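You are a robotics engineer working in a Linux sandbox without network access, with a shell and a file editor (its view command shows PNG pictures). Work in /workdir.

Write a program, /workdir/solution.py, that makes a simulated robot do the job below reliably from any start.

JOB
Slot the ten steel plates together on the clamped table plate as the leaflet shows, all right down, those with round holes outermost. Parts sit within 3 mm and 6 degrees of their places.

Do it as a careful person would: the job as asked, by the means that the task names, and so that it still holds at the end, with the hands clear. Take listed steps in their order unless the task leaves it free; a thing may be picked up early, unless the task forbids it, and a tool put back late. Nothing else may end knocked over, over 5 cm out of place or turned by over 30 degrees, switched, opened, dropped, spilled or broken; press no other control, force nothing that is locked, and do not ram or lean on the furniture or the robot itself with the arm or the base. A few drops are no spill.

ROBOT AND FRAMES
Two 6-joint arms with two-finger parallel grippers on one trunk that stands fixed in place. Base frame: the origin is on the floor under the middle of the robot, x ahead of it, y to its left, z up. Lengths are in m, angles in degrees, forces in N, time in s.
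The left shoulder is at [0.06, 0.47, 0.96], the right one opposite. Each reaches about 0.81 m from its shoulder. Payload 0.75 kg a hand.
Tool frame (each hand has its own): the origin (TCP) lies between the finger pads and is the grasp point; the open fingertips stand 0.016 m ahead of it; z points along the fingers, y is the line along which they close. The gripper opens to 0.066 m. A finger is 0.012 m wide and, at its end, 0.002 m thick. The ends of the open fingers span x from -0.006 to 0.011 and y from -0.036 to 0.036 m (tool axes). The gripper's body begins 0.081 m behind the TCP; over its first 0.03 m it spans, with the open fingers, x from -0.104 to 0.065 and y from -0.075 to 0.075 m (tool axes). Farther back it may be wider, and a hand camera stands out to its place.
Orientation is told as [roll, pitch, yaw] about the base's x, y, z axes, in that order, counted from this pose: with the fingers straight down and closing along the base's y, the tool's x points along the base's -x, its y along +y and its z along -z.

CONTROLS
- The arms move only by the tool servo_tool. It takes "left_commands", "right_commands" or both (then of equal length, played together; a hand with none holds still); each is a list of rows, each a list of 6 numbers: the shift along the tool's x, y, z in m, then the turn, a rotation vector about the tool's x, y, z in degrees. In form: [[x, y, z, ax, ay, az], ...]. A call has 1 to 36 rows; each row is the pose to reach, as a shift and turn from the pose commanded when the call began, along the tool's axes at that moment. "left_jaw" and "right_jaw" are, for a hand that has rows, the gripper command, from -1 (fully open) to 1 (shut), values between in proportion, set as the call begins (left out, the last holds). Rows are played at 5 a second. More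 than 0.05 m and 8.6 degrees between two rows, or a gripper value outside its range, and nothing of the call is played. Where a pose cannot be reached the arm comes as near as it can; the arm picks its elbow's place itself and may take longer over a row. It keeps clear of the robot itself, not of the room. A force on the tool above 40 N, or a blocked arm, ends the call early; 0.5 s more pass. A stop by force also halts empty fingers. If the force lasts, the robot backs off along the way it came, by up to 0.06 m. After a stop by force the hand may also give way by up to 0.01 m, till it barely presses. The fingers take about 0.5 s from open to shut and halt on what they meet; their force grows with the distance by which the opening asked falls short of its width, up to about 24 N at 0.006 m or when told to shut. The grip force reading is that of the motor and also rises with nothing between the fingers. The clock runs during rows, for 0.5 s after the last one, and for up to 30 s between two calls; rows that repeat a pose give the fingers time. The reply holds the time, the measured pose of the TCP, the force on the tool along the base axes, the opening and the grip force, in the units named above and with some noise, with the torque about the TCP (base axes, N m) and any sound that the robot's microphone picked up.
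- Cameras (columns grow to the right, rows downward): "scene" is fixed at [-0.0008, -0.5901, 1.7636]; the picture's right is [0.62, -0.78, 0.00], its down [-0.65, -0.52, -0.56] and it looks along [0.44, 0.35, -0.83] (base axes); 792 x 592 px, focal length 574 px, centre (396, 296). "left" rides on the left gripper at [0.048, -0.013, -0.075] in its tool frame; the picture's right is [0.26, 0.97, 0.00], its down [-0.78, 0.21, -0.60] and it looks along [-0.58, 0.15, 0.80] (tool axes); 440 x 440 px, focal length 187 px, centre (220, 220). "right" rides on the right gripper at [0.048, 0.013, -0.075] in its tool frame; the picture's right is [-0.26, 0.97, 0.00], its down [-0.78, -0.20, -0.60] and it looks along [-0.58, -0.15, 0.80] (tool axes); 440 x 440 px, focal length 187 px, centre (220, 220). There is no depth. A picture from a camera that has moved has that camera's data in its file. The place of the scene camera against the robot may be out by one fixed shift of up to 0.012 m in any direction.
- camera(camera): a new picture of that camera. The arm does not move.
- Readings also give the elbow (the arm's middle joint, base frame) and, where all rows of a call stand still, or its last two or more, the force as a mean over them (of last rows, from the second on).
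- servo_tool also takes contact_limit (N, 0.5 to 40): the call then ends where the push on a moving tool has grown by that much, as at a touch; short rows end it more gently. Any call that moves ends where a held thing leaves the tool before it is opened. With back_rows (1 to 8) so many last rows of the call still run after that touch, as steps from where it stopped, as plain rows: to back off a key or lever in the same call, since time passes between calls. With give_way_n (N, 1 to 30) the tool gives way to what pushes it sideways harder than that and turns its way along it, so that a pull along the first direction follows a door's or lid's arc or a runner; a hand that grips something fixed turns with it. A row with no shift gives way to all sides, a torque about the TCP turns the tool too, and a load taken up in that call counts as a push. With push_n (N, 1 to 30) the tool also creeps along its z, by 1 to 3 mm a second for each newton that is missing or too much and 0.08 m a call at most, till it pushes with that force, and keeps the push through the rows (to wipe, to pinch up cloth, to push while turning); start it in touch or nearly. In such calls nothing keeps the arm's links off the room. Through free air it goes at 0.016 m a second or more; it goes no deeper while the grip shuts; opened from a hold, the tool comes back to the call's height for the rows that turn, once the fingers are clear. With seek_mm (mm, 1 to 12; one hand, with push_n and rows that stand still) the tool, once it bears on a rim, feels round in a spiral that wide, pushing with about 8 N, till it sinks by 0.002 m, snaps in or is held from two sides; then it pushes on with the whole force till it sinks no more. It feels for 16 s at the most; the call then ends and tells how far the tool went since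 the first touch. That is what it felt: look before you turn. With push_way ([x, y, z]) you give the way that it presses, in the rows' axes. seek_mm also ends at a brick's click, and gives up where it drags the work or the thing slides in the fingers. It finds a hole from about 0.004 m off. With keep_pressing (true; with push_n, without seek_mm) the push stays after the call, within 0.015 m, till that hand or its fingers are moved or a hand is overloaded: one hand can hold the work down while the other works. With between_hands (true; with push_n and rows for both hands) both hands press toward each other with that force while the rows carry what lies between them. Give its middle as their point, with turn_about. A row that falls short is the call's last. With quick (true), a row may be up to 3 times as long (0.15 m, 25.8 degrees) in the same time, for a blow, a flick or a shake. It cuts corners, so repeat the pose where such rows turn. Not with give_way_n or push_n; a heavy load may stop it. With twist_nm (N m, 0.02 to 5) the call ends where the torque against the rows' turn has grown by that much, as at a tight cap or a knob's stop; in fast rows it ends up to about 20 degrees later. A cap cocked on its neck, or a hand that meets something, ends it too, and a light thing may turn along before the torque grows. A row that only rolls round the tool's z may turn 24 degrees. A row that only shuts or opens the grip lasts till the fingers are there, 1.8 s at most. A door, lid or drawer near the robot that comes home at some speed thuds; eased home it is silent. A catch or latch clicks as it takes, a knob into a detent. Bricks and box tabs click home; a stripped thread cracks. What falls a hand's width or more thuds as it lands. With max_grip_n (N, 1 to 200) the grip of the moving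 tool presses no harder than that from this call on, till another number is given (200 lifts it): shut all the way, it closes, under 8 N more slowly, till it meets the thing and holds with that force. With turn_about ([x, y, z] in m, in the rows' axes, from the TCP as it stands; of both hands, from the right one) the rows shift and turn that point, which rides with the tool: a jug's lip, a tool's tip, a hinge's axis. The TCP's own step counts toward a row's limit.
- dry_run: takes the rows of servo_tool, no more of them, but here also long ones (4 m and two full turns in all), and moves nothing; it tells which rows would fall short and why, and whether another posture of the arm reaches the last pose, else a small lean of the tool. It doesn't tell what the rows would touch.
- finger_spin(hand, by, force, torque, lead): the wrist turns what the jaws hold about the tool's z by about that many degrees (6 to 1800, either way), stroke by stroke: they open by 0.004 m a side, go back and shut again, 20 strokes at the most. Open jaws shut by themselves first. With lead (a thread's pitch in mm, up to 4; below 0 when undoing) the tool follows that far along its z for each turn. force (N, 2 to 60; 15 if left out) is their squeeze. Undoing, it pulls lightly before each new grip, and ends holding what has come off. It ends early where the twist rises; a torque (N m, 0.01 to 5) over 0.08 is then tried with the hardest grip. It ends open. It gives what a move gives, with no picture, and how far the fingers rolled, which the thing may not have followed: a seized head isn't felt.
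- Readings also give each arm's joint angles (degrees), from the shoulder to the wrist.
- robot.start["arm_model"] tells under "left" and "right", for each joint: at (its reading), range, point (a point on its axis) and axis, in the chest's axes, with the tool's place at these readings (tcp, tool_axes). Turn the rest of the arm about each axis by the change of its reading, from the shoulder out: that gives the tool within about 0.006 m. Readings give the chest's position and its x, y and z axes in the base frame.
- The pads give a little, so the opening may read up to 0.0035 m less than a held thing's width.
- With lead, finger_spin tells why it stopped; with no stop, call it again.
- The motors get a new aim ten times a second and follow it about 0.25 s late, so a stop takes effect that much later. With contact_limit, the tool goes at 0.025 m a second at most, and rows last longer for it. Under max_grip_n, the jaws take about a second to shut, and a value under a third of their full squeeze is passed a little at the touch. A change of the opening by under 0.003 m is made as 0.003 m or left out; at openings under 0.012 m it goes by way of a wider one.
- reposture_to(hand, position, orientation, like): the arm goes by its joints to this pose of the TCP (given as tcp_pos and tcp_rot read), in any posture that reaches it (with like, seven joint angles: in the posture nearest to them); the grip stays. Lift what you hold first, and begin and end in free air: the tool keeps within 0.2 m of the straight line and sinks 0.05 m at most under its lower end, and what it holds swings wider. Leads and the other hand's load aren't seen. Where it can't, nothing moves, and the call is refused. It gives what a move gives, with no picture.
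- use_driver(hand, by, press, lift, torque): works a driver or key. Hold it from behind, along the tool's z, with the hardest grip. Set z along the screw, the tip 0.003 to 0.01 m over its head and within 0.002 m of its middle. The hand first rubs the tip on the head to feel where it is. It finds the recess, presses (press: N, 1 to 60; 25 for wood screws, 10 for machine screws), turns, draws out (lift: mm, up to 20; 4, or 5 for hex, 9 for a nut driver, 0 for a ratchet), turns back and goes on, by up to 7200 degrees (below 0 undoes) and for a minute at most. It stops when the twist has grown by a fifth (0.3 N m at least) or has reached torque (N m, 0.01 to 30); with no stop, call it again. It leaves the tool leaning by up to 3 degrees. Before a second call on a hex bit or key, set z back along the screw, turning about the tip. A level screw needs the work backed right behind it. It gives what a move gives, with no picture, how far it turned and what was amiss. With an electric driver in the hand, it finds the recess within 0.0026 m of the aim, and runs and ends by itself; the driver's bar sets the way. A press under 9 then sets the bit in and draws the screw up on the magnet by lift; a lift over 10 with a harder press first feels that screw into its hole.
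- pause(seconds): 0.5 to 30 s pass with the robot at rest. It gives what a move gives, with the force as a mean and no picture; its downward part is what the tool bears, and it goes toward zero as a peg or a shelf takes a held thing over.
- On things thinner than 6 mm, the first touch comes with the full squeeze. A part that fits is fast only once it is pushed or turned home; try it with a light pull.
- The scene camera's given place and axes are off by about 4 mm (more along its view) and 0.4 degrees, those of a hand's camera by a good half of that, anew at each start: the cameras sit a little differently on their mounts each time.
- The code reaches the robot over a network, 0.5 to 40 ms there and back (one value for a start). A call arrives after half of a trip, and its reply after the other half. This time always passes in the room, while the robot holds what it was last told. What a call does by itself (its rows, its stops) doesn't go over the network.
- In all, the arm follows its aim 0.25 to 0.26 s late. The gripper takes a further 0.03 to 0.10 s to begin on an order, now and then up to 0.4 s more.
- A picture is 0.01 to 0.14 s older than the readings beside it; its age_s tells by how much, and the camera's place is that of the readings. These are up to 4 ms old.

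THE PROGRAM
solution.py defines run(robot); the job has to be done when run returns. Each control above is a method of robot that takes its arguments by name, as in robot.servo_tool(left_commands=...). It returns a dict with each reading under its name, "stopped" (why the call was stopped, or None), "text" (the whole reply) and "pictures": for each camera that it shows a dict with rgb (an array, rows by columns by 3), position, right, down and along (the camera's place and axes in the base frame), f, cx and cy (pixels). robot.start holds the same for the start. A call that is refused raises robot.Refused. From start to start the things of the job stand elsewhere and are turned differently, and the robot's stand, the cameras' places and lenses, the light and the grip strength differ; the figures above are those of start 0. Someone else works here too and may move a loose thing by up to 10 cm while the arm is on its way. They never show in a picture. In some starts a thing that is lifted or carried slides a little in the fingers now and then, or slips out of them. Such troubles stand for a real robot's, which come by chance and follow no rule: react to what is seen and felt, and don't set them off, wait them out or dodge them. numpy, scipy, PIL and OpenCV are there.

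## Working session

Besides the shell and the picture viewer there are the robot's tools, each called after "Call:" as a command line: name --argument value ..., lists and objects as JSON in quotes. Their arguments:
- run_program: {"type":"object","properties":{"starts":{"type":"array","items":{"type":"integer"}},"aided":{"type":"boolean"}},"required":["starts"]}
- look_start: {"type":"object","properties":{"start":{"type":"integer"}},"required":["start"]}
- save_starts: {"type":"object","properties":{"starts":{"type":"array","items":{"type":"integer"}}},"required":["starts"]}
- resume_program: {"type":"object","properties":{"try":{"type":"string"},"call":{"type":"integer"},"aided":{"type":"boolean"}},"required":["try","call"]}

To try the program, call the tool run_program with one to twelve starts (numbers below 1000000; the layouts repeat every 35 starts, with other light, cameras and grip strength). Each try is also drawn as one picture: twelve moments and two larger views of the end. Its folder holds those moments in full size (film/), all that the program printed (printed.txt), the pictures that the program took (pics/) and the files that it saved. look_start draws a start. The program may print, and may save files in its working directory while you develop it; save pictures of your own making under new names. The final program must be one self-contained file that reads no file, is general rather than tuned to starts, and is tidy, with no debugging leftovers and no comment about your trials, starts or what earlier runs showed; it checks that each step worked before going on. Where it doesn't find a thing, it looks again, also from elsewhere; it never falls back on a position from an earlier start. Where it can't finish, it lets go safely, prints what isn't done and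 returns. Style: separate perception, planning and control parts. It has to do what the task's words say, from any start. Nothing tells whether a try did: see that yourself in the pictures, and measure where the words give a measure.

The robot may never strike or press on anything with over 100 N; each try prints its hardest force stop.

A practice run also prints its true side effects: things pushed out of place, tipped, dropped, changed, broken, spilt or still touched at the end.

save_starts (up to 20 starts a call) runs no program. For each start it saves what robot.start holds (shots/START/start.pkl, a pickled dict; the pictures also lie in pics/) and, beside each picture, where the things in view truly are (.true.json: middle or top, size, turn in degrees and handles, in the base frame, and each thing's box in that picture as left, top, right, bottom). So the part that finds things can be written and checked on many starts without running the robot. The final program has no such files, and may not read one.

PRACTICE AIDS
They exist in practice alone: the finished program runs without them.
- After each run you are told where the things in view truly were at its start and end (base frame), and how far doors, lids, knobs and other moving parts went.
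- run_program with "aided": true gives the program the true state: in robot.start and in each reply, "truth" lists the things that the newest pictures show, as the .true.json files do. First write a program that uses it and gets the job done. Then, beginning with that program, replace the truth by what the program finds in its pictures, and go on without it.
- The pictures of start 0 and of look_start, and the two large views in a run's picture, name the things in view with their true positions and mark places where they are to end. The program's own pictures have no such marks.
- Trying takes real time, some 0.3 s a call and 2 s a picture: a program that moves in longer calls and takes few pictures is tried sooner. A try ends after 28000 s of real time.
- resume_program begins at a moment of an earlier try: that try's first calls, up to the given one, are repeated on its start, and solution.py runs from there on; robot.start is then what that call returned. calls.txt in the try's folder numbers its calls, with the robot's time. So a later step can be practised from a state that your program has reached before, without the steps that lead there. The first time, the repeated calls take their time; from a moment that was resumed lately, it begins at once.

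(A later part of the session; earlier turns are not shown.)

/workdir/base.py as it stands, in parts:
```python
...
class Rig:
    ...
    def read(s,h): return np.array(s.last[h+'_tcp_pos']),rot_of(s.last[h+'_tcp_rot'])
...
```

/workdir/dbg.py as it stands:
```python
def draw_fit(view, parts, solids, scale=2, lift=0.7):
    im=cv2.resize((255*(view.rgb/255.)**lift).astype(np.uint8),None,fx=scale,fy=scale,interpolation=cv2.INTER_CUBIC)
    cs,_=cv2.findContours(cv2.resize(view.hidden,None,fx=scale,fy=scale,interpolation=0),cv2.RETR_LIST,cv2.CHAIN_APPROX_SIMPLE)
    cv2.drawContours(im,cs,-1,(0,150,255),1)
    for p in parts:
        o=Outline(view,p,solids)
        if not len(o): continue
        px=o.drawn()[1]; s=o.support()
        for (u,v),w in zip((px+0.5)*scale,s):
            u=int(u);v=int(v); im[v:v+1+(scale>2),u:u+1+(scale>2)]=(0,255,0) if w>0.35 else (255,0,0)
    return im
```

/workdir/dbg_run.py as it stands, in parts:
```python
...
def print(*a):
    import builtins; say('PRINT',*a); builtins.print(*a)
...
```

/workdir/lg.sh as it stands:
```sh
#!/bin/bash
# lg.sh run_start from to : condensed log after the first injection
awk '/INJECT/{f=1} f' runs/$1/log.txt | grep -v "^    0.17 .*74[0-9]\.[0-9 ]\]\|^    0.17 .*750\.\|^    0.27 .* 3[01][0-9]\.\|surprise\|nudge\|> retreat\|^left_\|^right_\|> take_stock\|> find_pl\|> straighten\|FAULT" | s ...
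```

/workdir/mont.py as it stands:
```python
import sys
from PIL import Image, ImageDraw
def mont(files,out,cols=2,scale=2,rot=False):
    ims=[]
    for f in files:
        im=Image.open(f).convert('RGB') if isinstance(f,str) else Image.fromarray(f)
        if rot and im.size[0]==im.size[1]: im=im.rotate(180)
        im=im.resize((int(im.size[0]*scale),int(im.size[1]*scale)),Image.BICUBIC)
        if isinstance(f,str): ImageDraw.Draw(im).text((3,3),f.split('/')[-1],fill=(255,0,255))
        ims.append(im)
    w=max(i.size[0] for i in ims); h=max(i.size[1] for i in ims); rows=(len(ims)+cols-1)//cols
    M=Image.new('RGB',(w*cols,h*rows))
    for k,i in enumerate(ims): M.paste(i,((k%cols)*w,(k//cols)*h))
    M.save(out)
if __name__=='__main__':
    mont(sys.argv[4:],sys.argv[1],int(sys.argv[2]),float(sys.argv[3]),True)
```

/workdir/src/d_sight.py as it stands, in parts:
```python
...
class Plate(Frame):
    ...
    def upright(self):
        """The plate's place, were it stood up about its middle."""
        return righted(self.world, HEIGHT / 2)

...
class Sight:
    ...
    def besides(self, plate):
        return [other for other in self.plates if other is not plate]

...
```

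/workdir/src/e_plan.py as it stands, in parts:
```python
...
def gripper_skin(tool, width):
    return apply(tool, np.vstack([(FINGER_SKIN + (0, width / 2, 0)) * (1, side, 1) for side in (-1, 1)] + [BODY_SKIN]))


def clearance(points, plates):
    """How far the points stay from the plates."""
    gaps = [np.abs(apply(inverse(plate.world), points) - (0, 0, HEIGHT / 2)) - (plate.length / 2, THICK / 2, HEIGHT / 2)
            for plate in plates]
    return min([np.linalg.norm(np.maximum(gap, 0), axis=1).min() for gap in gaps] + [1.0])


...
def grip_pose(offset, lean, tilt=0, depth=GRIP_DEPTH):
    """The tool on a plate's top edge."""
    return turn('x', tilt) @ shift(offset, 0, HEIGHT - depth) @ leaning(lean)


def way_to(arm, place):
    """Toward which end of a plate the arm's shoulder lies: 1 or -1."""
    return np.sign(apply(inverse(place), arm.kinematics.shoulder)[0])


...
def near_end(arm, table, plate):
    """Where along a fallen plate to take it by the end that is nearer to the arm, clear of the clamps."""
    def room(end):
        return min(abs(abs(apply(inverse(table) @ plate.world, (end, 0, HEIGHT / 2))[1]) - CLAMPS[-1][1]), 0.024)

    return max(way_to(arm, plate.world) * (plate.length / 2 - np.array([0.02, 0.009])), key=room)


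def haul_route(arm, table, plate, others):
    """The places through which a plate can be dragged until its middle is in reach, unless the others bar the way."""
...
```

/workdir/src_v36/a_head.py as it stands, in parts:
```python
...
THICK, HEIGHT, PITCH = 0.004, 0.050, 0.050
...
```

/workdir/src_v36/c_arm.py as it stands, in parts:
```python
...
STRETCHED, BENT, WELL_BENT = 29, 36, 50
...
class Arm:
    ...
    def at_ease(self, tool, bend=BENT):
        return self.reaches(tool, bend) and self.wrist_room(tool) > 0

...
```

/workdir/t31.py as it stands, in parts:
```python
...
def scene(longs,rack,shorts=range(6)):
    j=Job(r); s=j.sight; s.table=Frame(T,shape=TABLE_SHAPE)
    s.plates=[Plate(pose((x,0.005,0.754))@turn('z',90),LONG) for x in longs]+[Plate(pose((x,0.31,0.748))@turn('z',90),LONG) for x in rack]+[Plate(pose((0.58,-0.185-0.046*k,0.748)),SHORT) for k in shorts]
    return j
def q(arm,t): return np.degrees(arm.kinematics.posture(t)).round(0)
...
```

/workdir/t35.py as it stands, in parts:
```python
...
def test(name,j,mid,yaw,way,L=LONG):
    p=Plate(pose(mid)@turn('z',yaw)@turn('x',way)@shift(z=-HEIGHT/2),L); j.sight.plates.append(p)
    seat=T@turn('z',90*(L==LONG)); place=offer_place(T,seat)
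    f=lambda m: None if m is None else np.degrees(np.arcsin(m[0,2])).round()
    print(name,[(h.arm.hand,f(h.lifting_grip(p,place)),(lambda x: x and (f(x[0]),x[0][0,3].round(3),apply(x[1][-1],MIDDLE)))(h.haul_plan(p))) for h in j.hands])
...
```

Call:
run_program --starts '[1,2,5,10,17,19]' --aided true

```text
start 1: the program ran to its end; ended at 875 s after 346 calls; force stops 0; side effects: none; picture: runs/042_start1/film.png
truly, at the start (base frame, m): long holed plate middle [0.606, 0.31, 0.77], turned -90.0 degrees; long plain rib middle [0.502, 0.31, 0.77], turned -90.0 degrees; long plain rib middle [0.658, 0.31, 0.77], turned -90.0 degrees; long holed plate middle [0.554, 0.31, 0.77], turned -90.0 degrees; short holed plate middle [0.58, -0.277, 0.773], turned 0.0 degrees; short plain rib middle [0.58, -0.185, 0.773], turned 0.0 degrees; short plain rib middle [0.58, -0.231, 0.773], turned 0.0 degrees; short plain rib middle [0.58, -0.323, 0.773], turned 0.0 degrees; short plain rib middle [0.58, -0.415, 0.773], turned 0.0 degrees; short holed plate middle [0.58, -0.369, 0.773], turned 0.0 degrees; green tray middle [0.6, -0.625, 0.757], turned -90.0 degrees
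truly, at the end (base frame, m): long holed plate middle [0.606, 0.31, 0.77], turned -90.0 degrees; long plain rib middle [0.494, -0.014, 0.76], turned -71.0 degrees; long plain rib middle [0.605, 0.005, 0.776], turned 90.0 degrees; long holed plate middle [0.554, 0.31, 0.77], turned -90.0 degrees; short holed plate middle [0.58, -0.277, 0.773], turned 0.0 degrees; short plain rib middle [0.58, -0.185, 0.773], turned 0.0 degrees; short plain rib middle [0.58, -0.231, 0.773], turned 0.0 degrees; short plain rib middle [0.58, -0.323, 0.773], turned 0.0 degrees; short plain rib middle [0.58, -0.415, 0.773], turned 0.0 degrees; short holed plate middle [0.58, -0.369, 0.773], turned 0.0 degrees
Looking again, since injected drop
Looking again, since injected drop
Looking again, since a fallen plate is hemmed in or out of reach
Looking again, since a fallen plate is hemmed in or out of reach
Looking again, since a fallen plate is hemmed in or out of reach
Looking again, since a fallen plate is hemmed in or out of reach
Giving up, since a fallen plate is hemmed in or out of reach
Not done: 9 plates are not slotted in, and 0 are not right down.

start 2: the program ran to its end; ended at 732 s after 323 calls; force stops 0; side effects: none; picture: runs/042_start2/film.png
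truly, at the start (base frame, m): long holed plate middle [0.606, 0.31, 0.77], turned -90.0 degrees; long plain rib middle [0.502, 0.31, 0.77], turned -90.0 degrees; long plain rib middle [0.658, 0.31, 0.77], turned -90.0 degrees; long holed plate middle [0.554, 0.31, 0.77], turned -90.0 degrees; short holed plate middle [0.58, -0.277, 0.773], turned 0.0 degrees; short plain rib middle [0.58, -0.185, 0.773], turned 0.0 degrees; short plain rib middle [0.58, -0.231, 0.773], turned 0.0 degrees; short plain rib middle [0.58, -0.323, 0.773], turned 0.0 degrees; short plain rib middle [0.58, -0.415, 0.773], turned 0.0 degrees; short holed plate middle [0.58, -0.369, 0.773], turned 0.0 degrees
truly, at the end (base frame, m): long holed plate middle [0.606, 0.31, 0.77], turned -90.0 degrees; long plain rib middle [0.555, 0.005, 0.776], turned 90.0 degrees; long plain rib middle [0.605, 0.005, 0.776], turned 90.0 degrees; long holed plate middle [0.554, 0.31, 0.77], turned -90.0 degrees; short holed plate middle [0.58, -0.277, 0.773], turned 0.0 degrees; short plain rib middle [0.58, -0.185, 0.773], turned 0.0 degrees; short plain rib middle [0.58, -0.231, 0.773], turned 0.0 degrees; short plain rib middle [0.58, -0.323, 0.773], turned 0.0 degrees; short plain rib middle [0.58, -0.415, 0.773], turned 0.0 degrees; short holed plate middle [0.58, -0.369, 0.773], turned 0.0 degrees
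Looking again, since injected drop
Looking again, since injected drop
Not done: 8 plates are not slotted in, and 0 are not right down.

start 5: the program ran to its end; ended at 1324 s after 494 calls; force stops 0; side effects: none; picture: runs/042_start5/film.png
truly, at the start (base frame, m): long holed plate middle [0.606, 0.31, 0.77], turned -90.0 degrees; long plain rib middle [0.502, 0.31, 0.77], turned -90.0 degrees; long plain rib middle [0.658, 0.31, 0.77], turned -90.0 degrees; long holed plate middle [0.554, 0.31, 0.77], turned -90.0 degrees; short holed plate middle [0.58, -0.277, 0.773], turned 0.0 degrees; short plain rib middle [0.58, -0.185, 0.773], turned 0.0 degrees; short plain rib middle [0.58, -0.231, 0.773], turned 0.0 degrees; short plain rib middle [0.58, -0.323, 0.773], turned 0.0 degrees; short plain rib middle [0.58, -0.415, 0.773], turned 0.0 degrees; short holed plate middle [0.58, -0.369, 0.773], turned 0.0 degrees; green tray middle [0.6, -0.625, 0.757], turned -90.0 degrees
truly, at the end (base frame, m): long holed plate middle [0.62, 0.267, 0.762], turned -81.0 degrees; long plain rib middle [0.555, 0.005, 0.776], turned -90.0 degrees; long plain rib middle [0.605, 0.005, 0.776], turned -90.0 degrees; long holed plate middle [0.659, 0.009, 0.761], turned -101.0 degrees; short holed plate middle [0.58, -0.277, 0.773], turned 0.0 degrees; short plain rib middle [0.58, -0.185, 0.773], turned 0.0 degrees; short plain rib middle [0.58, -0.231, 0.773], turned 0.0 degrees; short plain rib middle [0.58, -0.323, 0.773], turned 0.0 degrees; short plain rib middle [0.58, -0.415, 0.773], turned 0.0 degrees; short holed plate middle [0.58, -0.369, 0.773], turned 0.0 degrees
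Looking again, since injected drop
Looking again, since a fallen plate is not where it was dragged to
Looking again, since a long plate got away from the fingers
Looking again, since a fallen plate is hemmed in or out of reach
Looking again, since a fallen plate is hemmed in or out of reach
Giving up, since a fallen plate is hemmed in or out of reach
Not done: 8 plates are not slotted in, and 0 are not right down.

start 10: the program ran to its end; ended at 926 s after 404 calls; force stops 0; side effects: none; picture: runs/042_start10/film.png
truly, at the start (base frame, m): long holed plate middle [0.606, 0.31, 0.77], turned -90.0 degrees; long plain rib middle [0.502, 0.31, 0.77], turned -90.0 degrees; long plain rib middle [0.658, 0.31, 0.77], turned -90.0 degrees; long holed plate middle [0.554, 0.31, 0.77], turned -90.0 degrees; short holed plate middle [0.58, -0.277, 0.773], turned 0.0 degrees; short plain rib middle [0.58, -0.185, 0.773], turned 0.0 degrees; short plain rib middle [0.58, -0.231, 0.773], turned 0.0 degrees; short plain rib middle [0.58, -0.323, 0.773], turned 0.0 degrees; short plain rib middle [0.58, -0.415, 0.773], turned 0.0 degrees; short holed plate middle [0.58, -0.369, 0.773], turned 0.0 degrees; green tray middle [0.6, -0.625, 0.757], turned -90.0 degrees
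truly, at the end (base frame, m): long holed plate middle [0.696, 0.08, 0.754], turned -89.0 degrees; long plain rib middle [0.555, 0.005, 0.776], turned -90.0 degrees; long plain rib middle [0.605, 0.005, 0.776], turned -90.0 degrees; long holed plate middle [0.655, 0.005, 0.776], turned -90.0 degrees; short holed plate middle [0.58, -0.277, 0.773], turned 0.0 degrees; short plain rib middle [0.58, -0.185, 0.773], turned 0.0 degrees; short plain rib middle [0.58, -0.231, 0.773], turned 0.0 degrees; short plain rib middle [0.58, -0.323, 0.773], turned 0.0 degrees; short plain rib middle [0.58, -0.415, 0.773], turned 0.0 degrees; short holed plate middle [0.58, -0.369, 0.773], turned 0.0 degrees
Once more, since injected drop
Looking again, since the left arm was stopped: stopped in row 7 (left hand): the held thing left the tool; the commanded pose is now the measured one
Looking again, since a fallen plate is hemmed in or out of reach
Looking again, since a fallen plate is hemmed in or out of reach
Looking again, since a fallen plate is hemmed in or out of reach
Looking again, since a fallen plate is hemmed in or out of reach
Looking again, since a fallen plate is hemmed in or out of reach
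Giving up, since a fallen plate is hemmed in or out of reach
Not done: 7 plates are not slotted in, and 0 are not right down.

start 17: the program ran to its end; ended at 525 s after 262 calls; force stops 0; side effects: none; picture: runs/042_start17/film.png
truly, at the start (base frame, m): long holed plate middle [0.606, 0.31, 0.77], turned -90.0 degrees; long plain rib middle [0.502, 0.31, 0.77], turned -90.0 degrees; long plain rib middle [0.658, 0.31, 0.77], turned -90.0 degrees; long holed plate middle [0.554, 0.31, 0.77], turned -90.0 degrees; short holed plate middle [0.58, -0.277, 0.773], turned 0.0 degrees; short plain rib middle [0.58, -0.185, 0.773], turned 0.0 degrees; short plain rib middle [0.58, -0.231, 0.773], turned 0.0 degrees; short plain rib middle [0.58, -0.323, 0.773], turned 0.0 degrees; short plain rib middle [0.58, -0.415, 0.773], turned 0.0 degrees; short holed plate middle [0.58, -0.369, 0.773], turned 0.0 degrees; green tray middle [0.6, -0.625, 0.757], turned -90.0 degrees
truly, at the end (base frame, m): long holed plate middle [0.7, 0.072, 0.752], turned -95.0 degrees; long plain rib middle [0.555, 0.006, 0.776], turned -90.0 degrees; long plain rib middle [0.605, 0.005, 0.776], turned -90.0 degrees; long holed plate middle [0.655, 0.006, 0.776], turned -90.0 degrees; short holed plate middle [0.58, -0.277, 0.773], turned 0.0 degrees; short plain rib middle [0.58, -0.185, 0.773], turned 0.0 degrees; short plain rib middle [0.58, -0.231, 0.773], turned 0.0 degrees; short plain rib middle [0.58, -0.323, 0.773], turned 0.0 degrees; short plain rib middle [0.58, -0.415, 0.773], turned 0.0 degrees; short holed plate middle [0.58, -0.369, 0.773], turned 0.0 degrees; red tray middle [0.48, 0.67, 0.752], turned -90.0 degrees
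Looking again, since injected drop
Not done: 7 plates are not slotted in, and 0 are not right down.

start 19: the program ran to its end; ended at 1264 s after 471 calls; force stops 0; side effects: none; picture: runs/042_start19/film.png
truly, at the start (base frame, m): long holed plate middle [0.606, 0.31, 0.77], turned -90.0 degrees; long plain rib middle [0.502, 0.31, 0.77], turned -90.0 degrees; long plain rib middle [0.658, 0.31, 0.77], turned -90.0 degrees; long holed plate middle [0.554, 0.31, 0.77], turned -90.0 degrees; short holed plate middle [0.58, -0.277, 0.773], turned 0.0 degrees; short plain rib middle [0.58, -0.185, 0.773], turned 0.0 degrees; short plain rib middle [0.58, -0.231, 0.773], turned 0.0 degrees; short plain rib middle [0.58, -0.323, 0.773], turned 0.0 degrees; short plain rib middle [0.58, -0.415, 0.773], turned 0.0 degrees; short holed plate middle [0.58, -0.369, 0.773], turned 0.0 degrees
truly, at the end (base frame, m): long holed plate middle [0.628, 0.268, 0.762], turned -87.0 degrees; long plain rib middle [0.555, 0.006, 0.776], turned -90.0 degrees; long plain rib middle [0.605, 0.005, 0.776], turned -90.0 degrees; long holed plate middle [0.657, 0.008, 0.761], turned -100.0 degrees; short holed plate middle [0.58, -0.277, 0.773], turned 0.0 degrees; short plain rib middle [0.58, -0.185, 0.773], turned 0.0 degrees; short plain rib middle [0.58, -0.231, 0.773], turned 0.0 degrees; short plain rib middle [0.58, -0.323, 0.773], turned 0.0 degrees; short plain rib middle [0.58, -0.415, 0.773], turned 0.0 degrees; short holed plate middle [0.58, -0.369, 0.773], turned 0.0 degrees; red tray middle [0.48, 0.67, 0.752], turned -90.0 degrees
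Looking again, since injected drop
Looking again, since a fallen plate is not where it was dragged to
Looking again, since a long plate got away from the fingers
Looking again, since a fallen plate is hemmed in or out of reach
Looking again, since a fallen plate is hemmed in or out of reach
Giving up, since a fallen plate is hemmed in or out of reach
Not done: 8 plates are not slotted in, and 0 are not right down.
```

```bash
cd /workdir; ./lg.sh 042_start5 8 62 | cut -c1-130; ./lg.sh 042_start19 1 2000 | grep -B3 -A7 "not where it was dragged" | cut -c1-130
```

```text
    0.27 True  [657.4  75.6 760.1] yaw 91.1 holes 0.48 [0.66 0.6  0.66 0.61 0.56 0.48 0.27 0.  ]
> reach_for c168
   go l [-0.8  0.7  0.2  0.1  0.1 -0.1] q [ 27.  61.  37.  28.  68. 107.] F [-13.2, 6.5, 2.8] w 0.0199
      plate moved [ 0.1  0.2  0.4  0.1 -0.   0. ] sup [0.7] ERR [-0.3  0.1  0.2] yaw 0.0 tilt 7.9/8
   go l [-3.1  0.8 -6.4  0.5  0.7 -0.1] q [ 27.  63.  38.  28.  66. 106.] F [-9.5, 5.3, 2.5] w 0.0199
      plate moved [-0.1 -0.1 -0.   0.   0.   0. ] sup [0.72] ERR [-0.2  0.   0.2] yaw 0.0 tilt 7.8/8
   go l [ 0.8  0.3 -0.4  0.2 -0.   0.2] q [ 26.  65.  37.  29.  65. 106.] F [-8.1, 5.2, 1.7] w 0.0199
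> stand_up c175
   go l [ 2.  -1.1  2.6 -0.2 -0.4  0.1] q [ 27.  64.  37.  26.  61. 105.] F [7.5, -2.9, 2.3] w 0.0129
      plate moved [ 0.4  1.4  0.1 -3.7 -0.1  0.2] sup [0.67 0.71] ERR [ 0.1  0.4 -0.1] yaw 0.2 tilt 4.3/4
   go l [ 0.5  0.9 -1.2  0.1  0.1  0.4] q [ 27.  64.  37.  25.  62. 106.] F [0.8, -1.1, 1.5] w 0.0129
      plate moved [-0.  -0.8 -0.9  6.8 -0.1  0.1] sup [0.67 0.64] ERR [ 0.1 -0.1 -0.6] yaw 0.2 tilt 0.2/0
> withdraw c181
   go l [ 0.4  1.2 -2.6  0.2  0.2  0.2] q [ 27.  62.  35.  24.  66. 109.] F [7.8, -4.6, -3.8] w 0.0169
   go l [-0.1  0.3  1.2 -0.   0.1 -0. ] q [ 27.  59.  29.  22.  73. 112.] F [-1.4, 1.4, -4.8] w 0.0169
=== plate [0.66 0.08 0.75] to [0.66 0.   0.75] call 188
> haul c188
> reach_for c188
   go l [ 0.6  1.6 -3.   0.1 -0.2  0.1] q [ 25.  66.  31.   5.  73. 113.] F [-7.8, 3.6, 2.5] w 0.0659
      plate moved [ 0.4 -0.3 -1.4  0.  -0.1 -0.3] sup [0.66] ERR [ 0.8 -0.2  0.8] yaw 0.0 tilt 90.1/90
   go l [ 0.1  0.  -2.5  0.   0.2  0.1] q [ 25.  68.  29.   5.  72. 113.] F [-17.5, 8.2, 1.8] w 0.0659
      plate moved [-0.  -0.5 -0.2 -0.   0.1 -0.3] sup [0.69] ERR [ 1.  -0.2  0.3] yaw 0.2 tilt 90.0/90
   go l [-0.9  0.9 -2.9  0.4  0.3 -0.2] q [ 25.  67.  34.   4.  66. 112.] F [21.2, -9.1, -4.2] w 0.0659
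> close_on c194
#52 c196 GLANCE [ 0.1  1.8  0.3 -0.1  0.  -0.6] sup 0.64
   go l [-0.1 -1.8 -3.  -0.3  0.1 -0.1] q [ 10.  46.  70.  -1.  54. 102.] F [16.0, -3.2, -6.1] w 0.0483
   go l [-1.9 -1.9 -1.8 -0.   0.2  0.3] q [ 8. 47. 73.  6. 50. 97.] F [2.8, -1.5, 2.5] w 0.0483
> let_go c198
> withdraw c199
   go l [-0.5  0.8 -2.3  0.1  0.2  0.2] q [ 8. 44. 72.  5. 55. 98.] F [-0.1, 0.6, -4.3] w 0.0629
      plate moved [-1.8  1.8  2.8 -0.4  1.6  2.2] sup [0.65 0.3 ] ERR [-2.3 -0.1  5.5] yaw 0.9 tilt 89.5/90
PRINT Looking again, since a fallen plate is not where it was dragged to
SURVEY True table [ 3.1 -0.9 -7.1  0.   0.   0.2]
    0.27 True  [645.  270.9 762.6] yaw -84.2 holes 0.50 [0.62 0.61 0.66 0.59 0.46 0.   0.   0.  ]
SURVEY True table [ 3.1 -0.9 -7.1  0.   0.   0.2]
    0.27 True  [645.  270.9 762.6] yaw -84.2 holes 0.50 [0.62 0.61 0.66 0.59 0.46 0.   0.   0.  ]
> reach_for c236
   go l [-0.9 -1.3 -2.4  0.2  0.3  0.1] q [ 27.  61.  37.  28.  68. 108.] F [-15.8, 7.3, 1.4] w 0.0198
      plate moved [ 0.1  0.1  0.2  0.2 -0.  -0. ] sup [0.72] ERR [-0.1  0.1 -0. ] yaw -0.0 tilt 7.8/8
   go l [-0.2  0.  -1.2  0.2  0.  -0.1] q [ 27.  63.  36.  28.  67. 107.] F [-15.4, 8.3, 2.5] w 0.0198
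      plate moved [ 0.1  0.  -0.1  0.1  0.   0. ] sup [0.74] ERR [-0.   0.2 -0.2] yaw 0.0 tilt 7.7/8
   go l [-2.   1.7 -4.   0.3  0.6 -0.2] q [ 26.  65.  37.  29.  65. 105.] F [-16.0, 7.4, 2.9] w 0.0198
> stand_up c244
   go l [ 1.9 -0.4  1.5 -0.1 -0.6 -0.1] q [ 27.  65.  37.  28.  61. 104.] F [8.0, -3.5, 1.3] w 0.0127
      plate moved [ 0.2 -0.5 -0.2  3.6 -0.1 -0. ] sup [0.74 0.62] ERR [-0.1  0.1 -0.3] yaw -0.0 tilt 3.6/4
   go l [-1.4  0.8 -2.1  0.3  0.2 -0.2] q [ 27.  65.  37.  27.  62. 105.] F [-4.5, 3.3, 0.2] w 0.0127
      plate moved [ 0.1  0.7  0.1 -7.7  0.   0. ] sup [0.73 0.69] ERR [ 0.3  0.1 -0.2] yaw 0.0 tilt 0.3/0
> withdraw c250
   go l [-1.1  0.2 -2.8  0.1 -0.2 -0.1] q [ 27.  62.  36.  26.  66. 107.] F [0.5, -0.7, -5.3] w 0.0167
   go l [ 2.1 -1.2 13.7 -0.6 -0.9 -0. ] q [ 27.  59.  28.  24.  75. 111.] F [-3.0, 1.6, -2.5] w 0.0167
=== plate [0.55 0.31 0.74] to [0.66 0.   0.75] call 257
> reach_for c257
   go l [ 2.9 -0.9  1.8  0.   0.1  0.1] q [ 4. 38. 83. 34. 61. 74.] F [1.6, -0.2, 2.5] w 0.0198
      plate moved [ 0.1  0.5  0.1 -0.1  0.2 -0.1] sup [0.52] ERR [-2.1  0.1 -0.4] yaw -0.2 tilt 1.9/7
   go l [ 2.4 -0.3  2.5 -0.  -0.1 -0.1] q [ 4. 40. 84. 35. 59. 72.] F [2.2, 1.2, 2.7] w 0.0198
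> withdraw c190
   go l [-0.9  0.4 -1.7  0.1  0.1  0. ] q [ 6. 43. 70.  9. 57. 93.] F [-2.8, -0.1, -5.4] w 0.0632
      plate moved [-0.6  1.2  2.3 -0.2  1.8  2.1] sup [0.55 0.35] ERR [-3.   0.2  5.1] yaw 1.9 tilt 89.7/90
PRINT Looking again, since a fallen plate is not where it was dragged to
SURVEY True table [ 5.2 -5.9 -2.   0.   0.  -0.1]
    0.27 True  [647.2 270.3 763.2] yaw -84.6 holes 0.46 [0.56 0.55 0.62 0.53 0.   0.   0.  ]
SURVEY True table [ 5.2 -5.9 -2.   0.   0.  -0.1]
    0.27 True  [647.2 270.3 763.2] yaw -84.6 holes 0.46 [0.56 0.55 0.62 0.53 0.   0.   0.  ]
=== plate [0.56 0.3  0.75] to [ 0.66 -0.    0.75] call 227
> reach_for c227
   go l [-0.1 -0.2  0.7 -0.2  0.  -0. ] q [ 3. 39. 81. 37. 64. 71.] F [3.8, -0.1, 4.1] w 0.0197
```

```bash
cd /workdir && ./lg.sh 042_start1 1 2000 | grep "^    0.27" | uniq | tail -2; cat > t38.py <<'E'
exec(open('t35.py').read().split("test('a',")[0])
for way in (90,-90):
    j=scene([0.605],[0.554,0.606]); test('g',j,(0.496,-0.014,0.76),-71,way); p=j.sight.plates[-1]; oth=j.sight.besides(p)
    for h in j.hands:
        a=h.arm; print(a.hand,'route',haul_route(a,T,p,oth) is not None)
        for lean in (12,19,26):
            g=grip_pose(near_end(a,T,p),way_to(a,p.upright)*lean,depth=0.016); t=p.upright@g
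            print('  ',lean,q(a,t),a.at_ease(t,STRETCHED),[clearance(gripper_skin(t,s),oth).round(4) for s in (HEIGHT,0.06)])
E
python3 t38.py | sed 's/np.float64//g; s/array//g'
```

```text
    0.27 False  [606.9   8.  751.1] yaw 89.9 holes 0.00 [0.69 0.38 0.02 0.11 0.65 0.   0.  ]
    0.27 False  [607.1   8.2 751. ] yaw 90.0 holes 0.01 [0.66 0.39 0.1  0.21 0.56 0.   0.  ]
g [('left', None, ((12.0), (-0.115), ([0.499, 0.079, 0.76 ]))), ('right', None, ((-12.0), (0.115), ([ 0.499, -0.069,  0.76 ])))]
left route True
   12 [ 41.  46.  76.   8.  47. 145.] True [(0.0611), (0.06)]
   19 [ 40.  44.  83.  16.  38. 137.] True [(0.0568), (0.0568)]
   26 [ 38.  42.  89.  28.  30. 125.] True [(0.0534), (0.0534)]
right route True
   12 [32. 61. 47. 12. 70. 99.] True [(0.0132), (0.0089)]
   19 [30. 60. 50. 20. 68. 94.] True [(0.007), (0.0059)]
   26 [28. 60. 52. 28. 67. 88.] True [(0.0008), (0.0001)]
g [('left', None, ((-12.0), (0.115), ([0.499, 0.079, 0.76 ]))), ('right', None, ((12.0), (-0.115), ([ 0.499, -0.069,  0.76 ])))]
left route True
   12 [ 41.  46.  76.   8.  47. 145.] True [(0.0611), (0.06)]
   19 [ 40.  44.  83.  16.  38. 137.] True [(0.0568), (0.0568)]
   26 [ 38.  42.  89.  28.  30. 125.] True [(0.0534), (0.0534)]
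right route True
   12 [32. 61. 47. 12. 70. 99.] True [(0.0132), (0.0089)]
   19 [30. 60. 50. 20. 68. 94.] True [(0.007), (0.0059)]
   26 [28. 60. 52. 28. 67. 88.] True [(0.0008), (0.0001)]
```

```bash
cd /workdir && ./lg.sh 042_start1 1 2000 | awk '/INJECT/{n++} n>1' | head -24 | cut -c1-150; ls runs/042_start1/f05[0-9]* | head -20
```

```text
INJECT drop [ 0.56 -0.01  0.82] 14.441314019141373
PRINT Looking again, since injected drop
> let_go c191
   go l [-0.8  0.6 -3.9  0.3  0.3 -0.2] q [ 39.  47.  54.  21.  48. 110.] F [0.0, 0.0, -4.7] w 0.013
SURVEY False table [ 6.4 -8.1 -5.8  0.   0.   0.4]
SURVEY True table [ 6.4 -8.1 -5.8  0.   0.   0.4]
    0.27 False  [603.    2.1 756.1] yaw 90.1 holes 0.07 [0.55 0.69 0.07 0.   0.73 0.03 0.49]
=== plate [ 0.61 -0.01  0.75] to [ 0.56 -0.    0.75] call 226
PRINT Looking again, since a fallen plate is hemmed in or out of reach
SURVEY True table [ 6.4 -8.1 -5.8  0.   0.   0.4]
    0.27 False  [605.5   7.  752.9] yaw 89.1 holes 0.00 [0.43 0.45 0.05 0.   0.53 0.01 0.  ]
SURVEY True table [ 6.4 -8.1 -5.8  0.   0.   0.4]
    0.27 False  [605.5   7.  752.9] yaw 89.1 holes 0.00 [0.43 0.45 0.05 0.   0.53 0.01 0.  ]
=== plate [ 0.61 -0.    0.75] to [ 0.56 -0.    0.75] call 256
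PRINT Looking again, since a fallen plate is hemmed in or out of reach
SURVEY True table [ 6.4 -8.1 -5.8  0.   0.   0.4]
    0.27 False  [607.1   8.3 750.9] yaw 90.0 holes 0.00 [0.66 0.36 0.02 0.05 0.62 0.   0.  ]
SURVEY True table [ 6.4 -8.1 -5.8  0.   0.   0.4]
    0.27 False  [607.1   8.3 750.9] yaw 90.0 holes 0.00 [0.66 0.36 0.02 0.05 0.62 0.   0.  ]
=== plate [0.61 0.   0.75] to [ 0.56 -0.    0.75] call 286
PRINT Looking again, since a fallen plate is hemmed in or out of reach
SURVEY True table [ 6.4 -8.1 -5.8  0.   0.   0.4]
    0.27 False  [606.9   8.  751.1] yaw 89.9 holes 0.00 [0.69 0.38 0.02 0.11 0.65 0.   0.  ]
SURVEY True table [ 6.4 -8.1 -5.8  0.   0.   0.4]
runs/042_start1/f050_left.jpg
runs/042_start1/f051_left.jpg
runs/042_start1/f052_left.jpg
runs/042_start1/f053_left.jpg
runs/042_start1/f054_right.jpg
runs/042_start1/f055_right.jpg
runs/042_start1/f056_right.jpg
runs/042_start1/f057_left.jpg
runs/042_start1/f057_right.jpg
runs/042_start1/f058_left.jpg
runs/042_start1/f058_right.jpg
runs/042_start1/f059_left.jpg
runs/042_start1/f059_right.jpg
```

```bash
cd /workdir && R=runs/042_start1; python3 mont.py v/a.png 2 0.7 $R/f057_left.jpg $R/f057_right.jpg; cat src/b_track.py
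```

```text
# ======================================================================================
# Perception: the parts' edges are fitted to the pictures
# ======================================================================================
class Frame:
    """A pose in a parent frame (or the room), with what is known of it before a fit."""

    def __init__(self, local, parent=None, shape=None):
        self.local, self.parent, self.shape = local, parent, shape
        self.expected, self.covariance = local, None

    def expect(self, local, covariance):
        self.local, self.expected, self.covariance = local, local, covariance

    def chain(self):
        return [self] + (self.parent.chain() if self.parent else [])

    @property
    def world(self):
        return self.parent.world @ self.local if self.parent else self.local


def camera_pose(picture):
    axes = np.array([picture['right'], picture['down'], picture['along']]).T
    return pose(picture['position'], Rotation.from_matrix(axes).as_matrix())


class View:
    """A picture, the frame of its camera and the pixels that the robot hides."""
    BINS = 12

    def __init__(self, picture, frame):
        self.frame, self.rgb = frame, np.ascontiguousarray(picture['rgb'])
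        self.focal, self.centre = picture['f'], np.array([picture['cx'], picture['cy']]) - 0.5
        self.size = np.array(self.rgb.shape[1::-1])
        self.image = cv2.GaussianBlur(np.sqrt(self.rgb.astype(np.float32) / 255 + 0.02), (0, 0), 0.7)
        self.slope = [cv2.Sobel(self.image, cv2.CV_32F, 1 - k, k, ksize=3, scale=0.125) for k in (0, 1)]
        strength = np.sqrt((self.slope[0] ** 2 + self.slope[1] ** 2).sum(2))
        self.noise = max(float(np.percentile(strength, 35)), 0.003)
        self.hidden = np.zeros(self.rgb.shape[:2], np.uint8)
        self.maps = {}

    def pixels(self, local):
        return local[..., :2] / np.maximum(local[..., 2:], 1e-3) * self.focal + self.centre

    def project(self, points):
        return self.pixels(apply(inverse(self.frame.world), points))

    def hide(self, corners, margin):
        """Leave out the pixels of a convex solid, given by its corners in the room."""
        near = 0.004
        local = apply(inverse(self.frame.world), corners)
        front, back = local[local[:, 2] > near], local[local[:, 2] <= near]
        if len(front):
            cuts = [a + (b - a) * (a[2] - near) / (a[2] - b[2]) for a in front for b in back]
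            hull = cv2.convexHull(np.round(self.pixels(np.array(list(front) + cuts))).astype(np.int32))
            cv2.fillConvexPoly(self.hidden, hull, 1)
            cv2.polylines(self.hidden, [hull], True, 1, 2 * margin + 1)

    def clear(self, pixels):
        inside = ((pixels > 3) & (pixels < self.size - 4)).all(-1)
        cells = np.clip(np.round(pixels).astype(int), 0, self.size - 1)
        return inside & (self.hidden[cells[..., 1], cells[..., 0]] == 0)

    @staticmethod
    def sample(image, pixels):
        flat = pixels.reshape(len(pixels), -1, 2).astype(np.float32)
        values = cv2.remap(image, flat[..., 0], flat[..., 1], cv2.INTER_LINEAR, borderMode=cv2.BORDER_REPLICATE)
        return values.reshape(pixels.shape[:-1] + image.shape[2:])

    def saturate(self, strength):
        return strength ** 2 / (strength ** 2 + (3 * self.noise) ** 2)

    def edge_maps(self, blur):
        """For each direction, how much an edge across it stands out near each pixel."""
        if not self.maps:
            maps = []
            for angle in np.arange(self.BINS) * np.pi / self.BINS:
                c, s = np.float32(np.cos(angle)), np.float32(np.sin(angle))
                across = np.linalg.norm(self.slope[0] * c + self.slope[1] * s, axis=2)
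                along = np.linalg.norm(self.slope[1] * c - self.slope[0] * s, axis=2)
                maps.append(self.saturate(np.maximum(across - 1.5 * along, 0)) * (self.hidden == 0))
            self.maps[0] = maps
        if blur not in self.maps:
            grow = np.ones((2 * (blur // 2) + 1,) * 2, np.uint8)
            grown = [cv2.dilate(cv2.GaussianBlur(m, (0, 0), 0.8), grow) for m in self.maps[0]]
            maps = np.array([cv2.GaussianBlur(m, (0, 0), 0.5 * blur) - 0.7 * cv2.GaussianBlur(m, (0, 0), 3 + 2 * blur)
                             for m in grown])
            maps[:, [0, -1]] = maps[:, :, [0, -1]] = 0
            self.maps[blur] = maps
        return self.maps[blur]

    def find_edges(self, pixels, normals, reach):
        """Distance along each normal to the likeliest edge within reach, and its weight."""
        steps = np.arange(-reach - 1, reach + 1.01, 0.5)
        tangents = normals[:, ::-1] * (-1, 1)
        spots = (pixels[:, None, None] + normals[:, None, None] * steps[:, None, None]
                 + tangents[:, None, None] * np.array([-1.2, 0, 1.2])[:, None])
        gx, gy = (self.sample(g, spots).mean(2) for g in self.slope)
        nx, ny = normals[:, 0, None, None], normals[:, 1, None, None]
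        across, along = np.linalg.norm(gx * nx + gy * ny, axis=2), np.linalg.norm(gy * nx - gx * ny, axis=2)
        before, middle, after = across[:, :-2], across[:, 1:-1], across[:, 2:]
        strength = np.maximum(middle - along[:, 1:-1], 0) * ((middle > before) & (middle >= after))
        best = np.argmax(np.sqrt(strength) * np.exp(-(steps[1:-1] / reach) ** 2), axis=1)
        before, middle, after, strength = (a[np.arange(len(best)), best] for a in (before, middle, after, strength))
        peak = np.clip(0.25 * (after - before) / np.maximum(2 * middle - before - after, 1e-9), -0.25, 0.25)
        return steps[1:-1][best] + peak, self.saturate(strength)


class Outline:
    """Samples on those edges of a part that a view should show. Edges that fall on one line count once."""

    def __init__(self, view, part, solids, spacing=2.5):
        self.view, self.part = view, part
        shape, place, eye = part.shape, part.world, view.frame.world[:3, 3]
        rays = apply(inverse(place), eye) - shape.points
        keep = np.flatnonzero(np.maximum((rays * shape.normals).sum(1), (rays * shape.walls).sum(1)) > 0)
        points = apply(place, shape.points[keep])
        ahead = apply(inverse(view.frame.world), points)[:, 2] > 0.02
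        keep = keep[ahead & view.clear(view.project(points))]
        ends = [view.project(apply(place, shape.points[keep] + k * shape.tangents[keep] * shape.lengths[keep, None]))
                for k in (0, 1)]
        run = np.cumsum(np.linalg.norm(ends[1] - ends[0], axis=1)) // spacing
        keep = keep[np.diff(run, prepend=0) > 0]
        for solid in solids:
            back = inverse(solid.world)
            keep = keep[~solid.shape.hides(apply(back, eye), apply(back @ place, shape.points[keep]))]
        pixels = view.project(apply(place, shape.points[keep]))
        crowd = cKDTree(pixels).query_ball_point(pixels, spacing / 2, return_length=True)
        keep = keep[np.diff(np.cumsum(1 / crowd) // 1, prepend=0) > 0]
        self.index, self.points, self.tangents = keep, shape.points[keep], shape.tangents[keep]

    def __len__(self):
        return len(self.index)

    def drawn(self):
        """The samples in camera axes, their pixels and the edge normals there."""
        place = inverse(self.view.frame.world) @ self.part.world
        local = apply(place, self.points)
        pixels = self.view.pixels(local)
        run = self.view.pixels(local + self.tangents @ place[:3, :3].T * 1e-4) - pixels
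        return local, pixels, run[:, ::-1] * (-1, 1) / np.maximum(np.linalg.norm(run, axis=1, keepdims=True), 1e-12)

    def motion(self, free):
        """How the samples' pixels move with a change of each free frame: samples x 2 x (6 per frame)."""
        local = self.drawn()[0]
        camera = self.view.frame.world
        lens = np.zeros((len(self), 2, 3))
        lens[:, 0, 0] = lens[:, 1, 1] = 1
        lens[:, :, 2] = -local[:, :2] / local[:, 2:]
        lens *= (self.view.focal / local[:, 2])[:, None, None]
        blocks = []
        for frame in free:
            sign = (frame in self.part.chain()) - (frame in self.view.frame.chain())
            relative = inverse(frame.world) @ camera
            by_shift = sign * lens @ relative[:3, :3].T
            blocks += [by_shift, np.cross(apply(relative, local)[:, None], by_shift)]
        return np.concatenate(blocks, axis=2)

    def support(self):
        """For each sample, how well the picture shows an edge right there (0 to 1)."""
        if not len(self):
            return np.zeros(0)
        _, pixels, normals = self.drawn()
        distance, weight = self.view.find_edges(pixels, normals, 1.5)
        return weight * np.exp(-(distance / 0.9) ** 2)


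class Fit:
    """Moves the free frames until the parts' edges lie on the edges in the views."""
    PIXEL_ERROR = 1.5

    def __init__(self, views, parts, free, solids):
        self.views, self.parts, self.free, self.solids = views, parts, free, solids
        self.covariance = None

    def outlines(self, spacing=2.5):
        found = [Outline(view, part, self.solids, spacing) for view in self.views for part in self.parts]
        return [outline for outline in found if len(outline)]

    def state(self):
        return [frame.local for frame in self.free]

    def restore(self, state):
        for frame, local in zip(self.free, state):
            frame.local = local

    def move(self, step):
        for frame, d in zip(self.free, step.reshape(-1, 6)):
            frame.local = frame.local @ change(d)

    def prior(self):
        """The free frames' offsets from what was expected, and the weight of that expectation."""
        weight = np.zeros((6 * len(self.free),) * 2)
        for k, frame in enumerate(self.free):
            weight[6 * k:6 * k + 6, 6 * k:6 * k + 6] = np.linalg.inv(frame.covariance)
        return np.concatenate([difference(frame.expected, frame.local) for frame in self.free]), weight

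    def refine(self, reaches=(4, 3, 2, 2, 1.5, 1.5)):
        outlines = []
        for count, reach in enumerate(reaches):
            if count % 3 == 0:
                outlines = self.outlines()
            offset, prior = self.prior()
            rows, distances, weights = [np.zeros((0, len(offset)))], [[]], [[]]
            for outline in outlines:
                _, pixels, normals = outline.drawn()
                distance, weight = outline.view.find_edges(pixels, normals, reach)
                rows.append(np.einsum('ni,nij->nj', normals, outline.motion(self.free)))
                distances.append(distance)
                weights.append(weight / self.PIXEL_ERROR ** 2)
            rows, distances, weights = np.vstack(rows), np.concatenate(distances), np.concatenate(weights)
            step = np.zeros(len(offset))
            for _ in range(4):
                robust = weights / (1 + ((distances - rows @ step) / (0.45 * reach)) ** 2) ** 2
                normal = rows.T @ (rows * robust[:, None]) + prior
                step = np.linalg.solve(normal, rows.T @ (robust * distances) - prior @ offset)
            self.move(step)
            self.covariance = np.linalg.inv(normal)

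    def score(self, sizes):
        """How well the views show the parts; no view counts for more than the given number of samples."""
        offset, prior = self.prior()
        outlines = self.outlines()
        seen = [np.concatenate([[]] + [o.support() - 0.25 for o in outlines if o.view is view]) for view in self.views]
        shown = sum(s.sum() * min(size / max(len(s), 1), 1) for s, size in zip(seen, sizes))
        return shown - 1.5 * offset @ prior @ offset

    def search(self, tries=3):
        """Look for the poses all over their expected spread, then refine the best few."""
        start, rng = self.state(), np.random.default_rng(0)
        outlines = self.outlines()
        sizes = [sum(len(o) for o in outlines if o.view is view) + 20 for view in self.views]
        outlines = self.outlines(6.0)
        candidates = [np.zeros(6 * len(self.free))]
        if outlines:
            candidates += self.coarse_steps(outlines, rng, tries)
        results = []
        for step in candidates:
            self.restore(start)
            self.move(step)
            self.refine((3, 2, 2, 1.5))
            results.append((self.score(sizes), len(results), self.state()))
        self.restore(max(results)[2])
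        self.refine((2, 1.5, 1.5))

    def coarse_steps(self, outlines, rng, count):
        offset, prior = self.prior()
        root = np.linalg.cholesky(np.linalg.inv(prior))
        drawn = []
        for outline in outlines:
            _, pixels, normals = outline.drawn()
            bins = np.round(np.arctan2(normals[:, 1], normals[:, 0]) * View.BINS / np.pi).astype(int) % View.BINS
            drawn.append((outline.view, pixels.astype(np.float32), bins, outline.motion(self.free)))
        moves = np.vstack([motion.reshape(-1, len(offset)) for *_, motion in drawn])
        seen = moves.T @ moves * 2 / len(moves)

        def scores(steps, blur):
            total = -0.25 * np.einsum('ki,ij,kj->k', steps + offset, prior, steps + offset)
            for view, pixels, bins, motion in drawn:
                moved = (steps @ motion.reshape(-1, len(offset)).T).astype(np.float32).reshape(len(steps), -1, 2)
                cells = np.clip(moved + pixels + 0.5, 0, view.size - 1).astype(np.int32)
                total += view.edge_maps(blur)[bins, cells[..., 1], cells[..., 0]].sum(1)
            return total

        def distinct(steps, values, apart, limit):
            steps, chosen = steps[np.argsort(-values)], []
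            while len(steps) and len(chosen) < limit:
                chosen.append(steps[0])
                gaps = steps - steps[0]
                steps = steps[np.einsum('ki,ij,kj->k', gaps, seen, gaps) > apart ** 2]
            return np.array(chosen)

        steps = rng.standard_normal((2500, len(offset))) @ root.T * 1.2 - offset
        for blur, keep in ((8, 60), (6, 50), (4, 40), (4, 30), (2, 20), (2, 12)):
            best = distinct(steps, scores(steps, blur), 0.5 * blur, keep)
            scatter = np.linalg.cholesky(np.linalg.inv(prior + seen * 6 / blur ** 2))
            steps = np.repeat(best, 900 // keep, axis=0)
            steps = np.vstack([best, steps + rng.standard_normal(steps.shape) @ scatter.T * 0.8])
        return list(distinct(steps, scores(steps, 2), 2.0, count))
```

View /workdir/v/a.png

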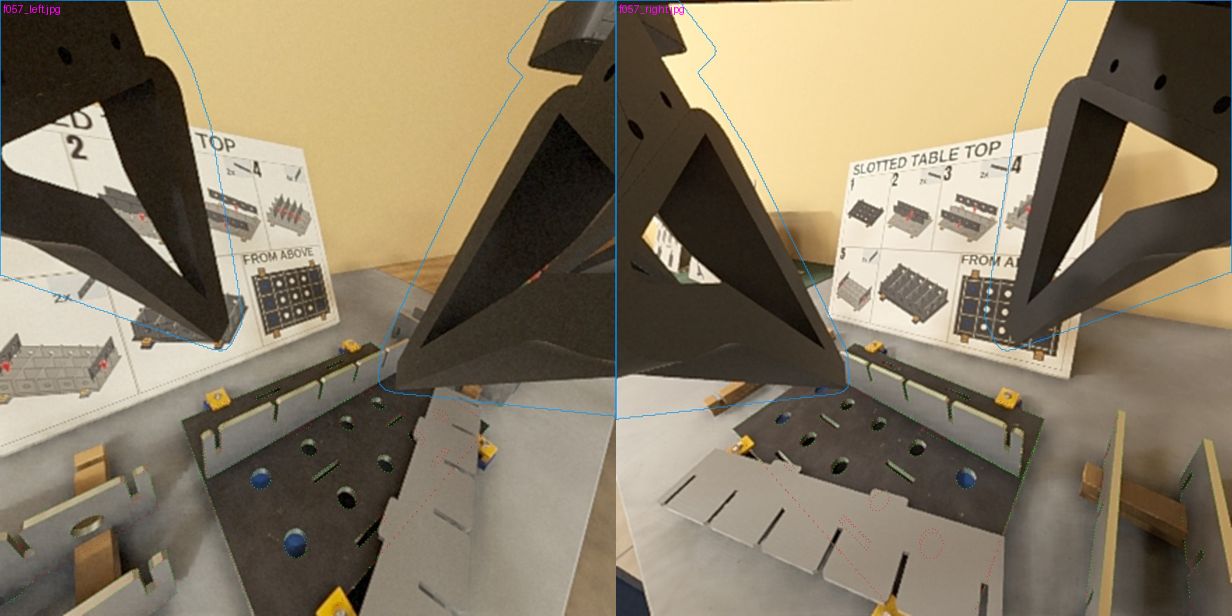

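```bash
cd /workdir && ls && wc -l src/*.py && cat mk.sh && cat ed.py
```

```text
__pycache__
an10.py
an11.py
an12.py
an13.py
an14.sh
an15.py
an16.py
an17.py
an18.py
an19.py
an20.py
an21.py
an22.py
an23.py
an24.py
an25.py
an3.py
an4.py
an5.py
an6.py
an7.py
an8.py
an9.py
base.py
dbg.py
dbg_run.py
e.py
ed.py
ed1.py
exp1.py
exp10.py
exp2.py
exp3.py
exp4.py
exp5.py
exp6.py
exp7.py
exp8.py
exp9.py
exp_common.py
fit1.py
fit2.py
inj.py
inj3.py
inj4.py
inj5.py
inj6.py
inj_plan.py
inj_resume.py
lay.py
lg.sh
log.txt
m1.py
mk.sh
mont.py
o1.txt
o2.txt
off.py
p1.py
p2.py
p3.py
pics
plan.py
rows.pkl
runs
shots
solution.py
src
src_v13
src_v15
src_v22
src_v24
src_v25
src_v28
src_v31
src_v32
src_v33
src_v34
src_v35
src_v36
start0
t1.py
t10.py
t11.py
t12.py
t13.py
t14.py
t15.py
t16.py
t17.py
t18.py
t19.py
t2.py
t20.py
t21.py
t22.py
t23.py
t24.py
t25.py
t26.py
t27.py
t28.py
t29.py
t3.py
t30.py
t31.py
t32.py
t33.py
t34.py
t35.py
t36.py
t37.py
t38.py
t4.py
t5.py
t6.py
t7.py
t8.py
t9.py
util.py
v
   201 src/a_head.py
   281 src/b_track.py
   301 src/c_arm.py
   399 src/d_sight.py
   264 src/e_plan.py
   483 src/f_job.py
   307 src/g_main.py
  2236 total
#!/bin/bash
if [ "$1" = final ]; then cat src/[a-g]_*.py > solution.py; else cat src/[a-g]_*.py dbg.py dbg_run.py "$@" > solution.py; fi
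python3 -m pyflakes solution.py 2>/dev/null | head
python3 -c "import runpy; runpy.run_path('solution.py')['run']; print('imports')"
def sub(path, *pairs):
    s = open(path).read()
    for a, b in pairs:
        assert s.count(a) == 1, (path, s.count(a), a)
        s = s.replace(a, b)
    open(path, 'w').write(s)

def cut(path,a,b,new=''):
    s=open(path).read(); i=s.index(a); j=s.index(b,i); open(path,'w').write(s[:i]+new+s[j:])
```

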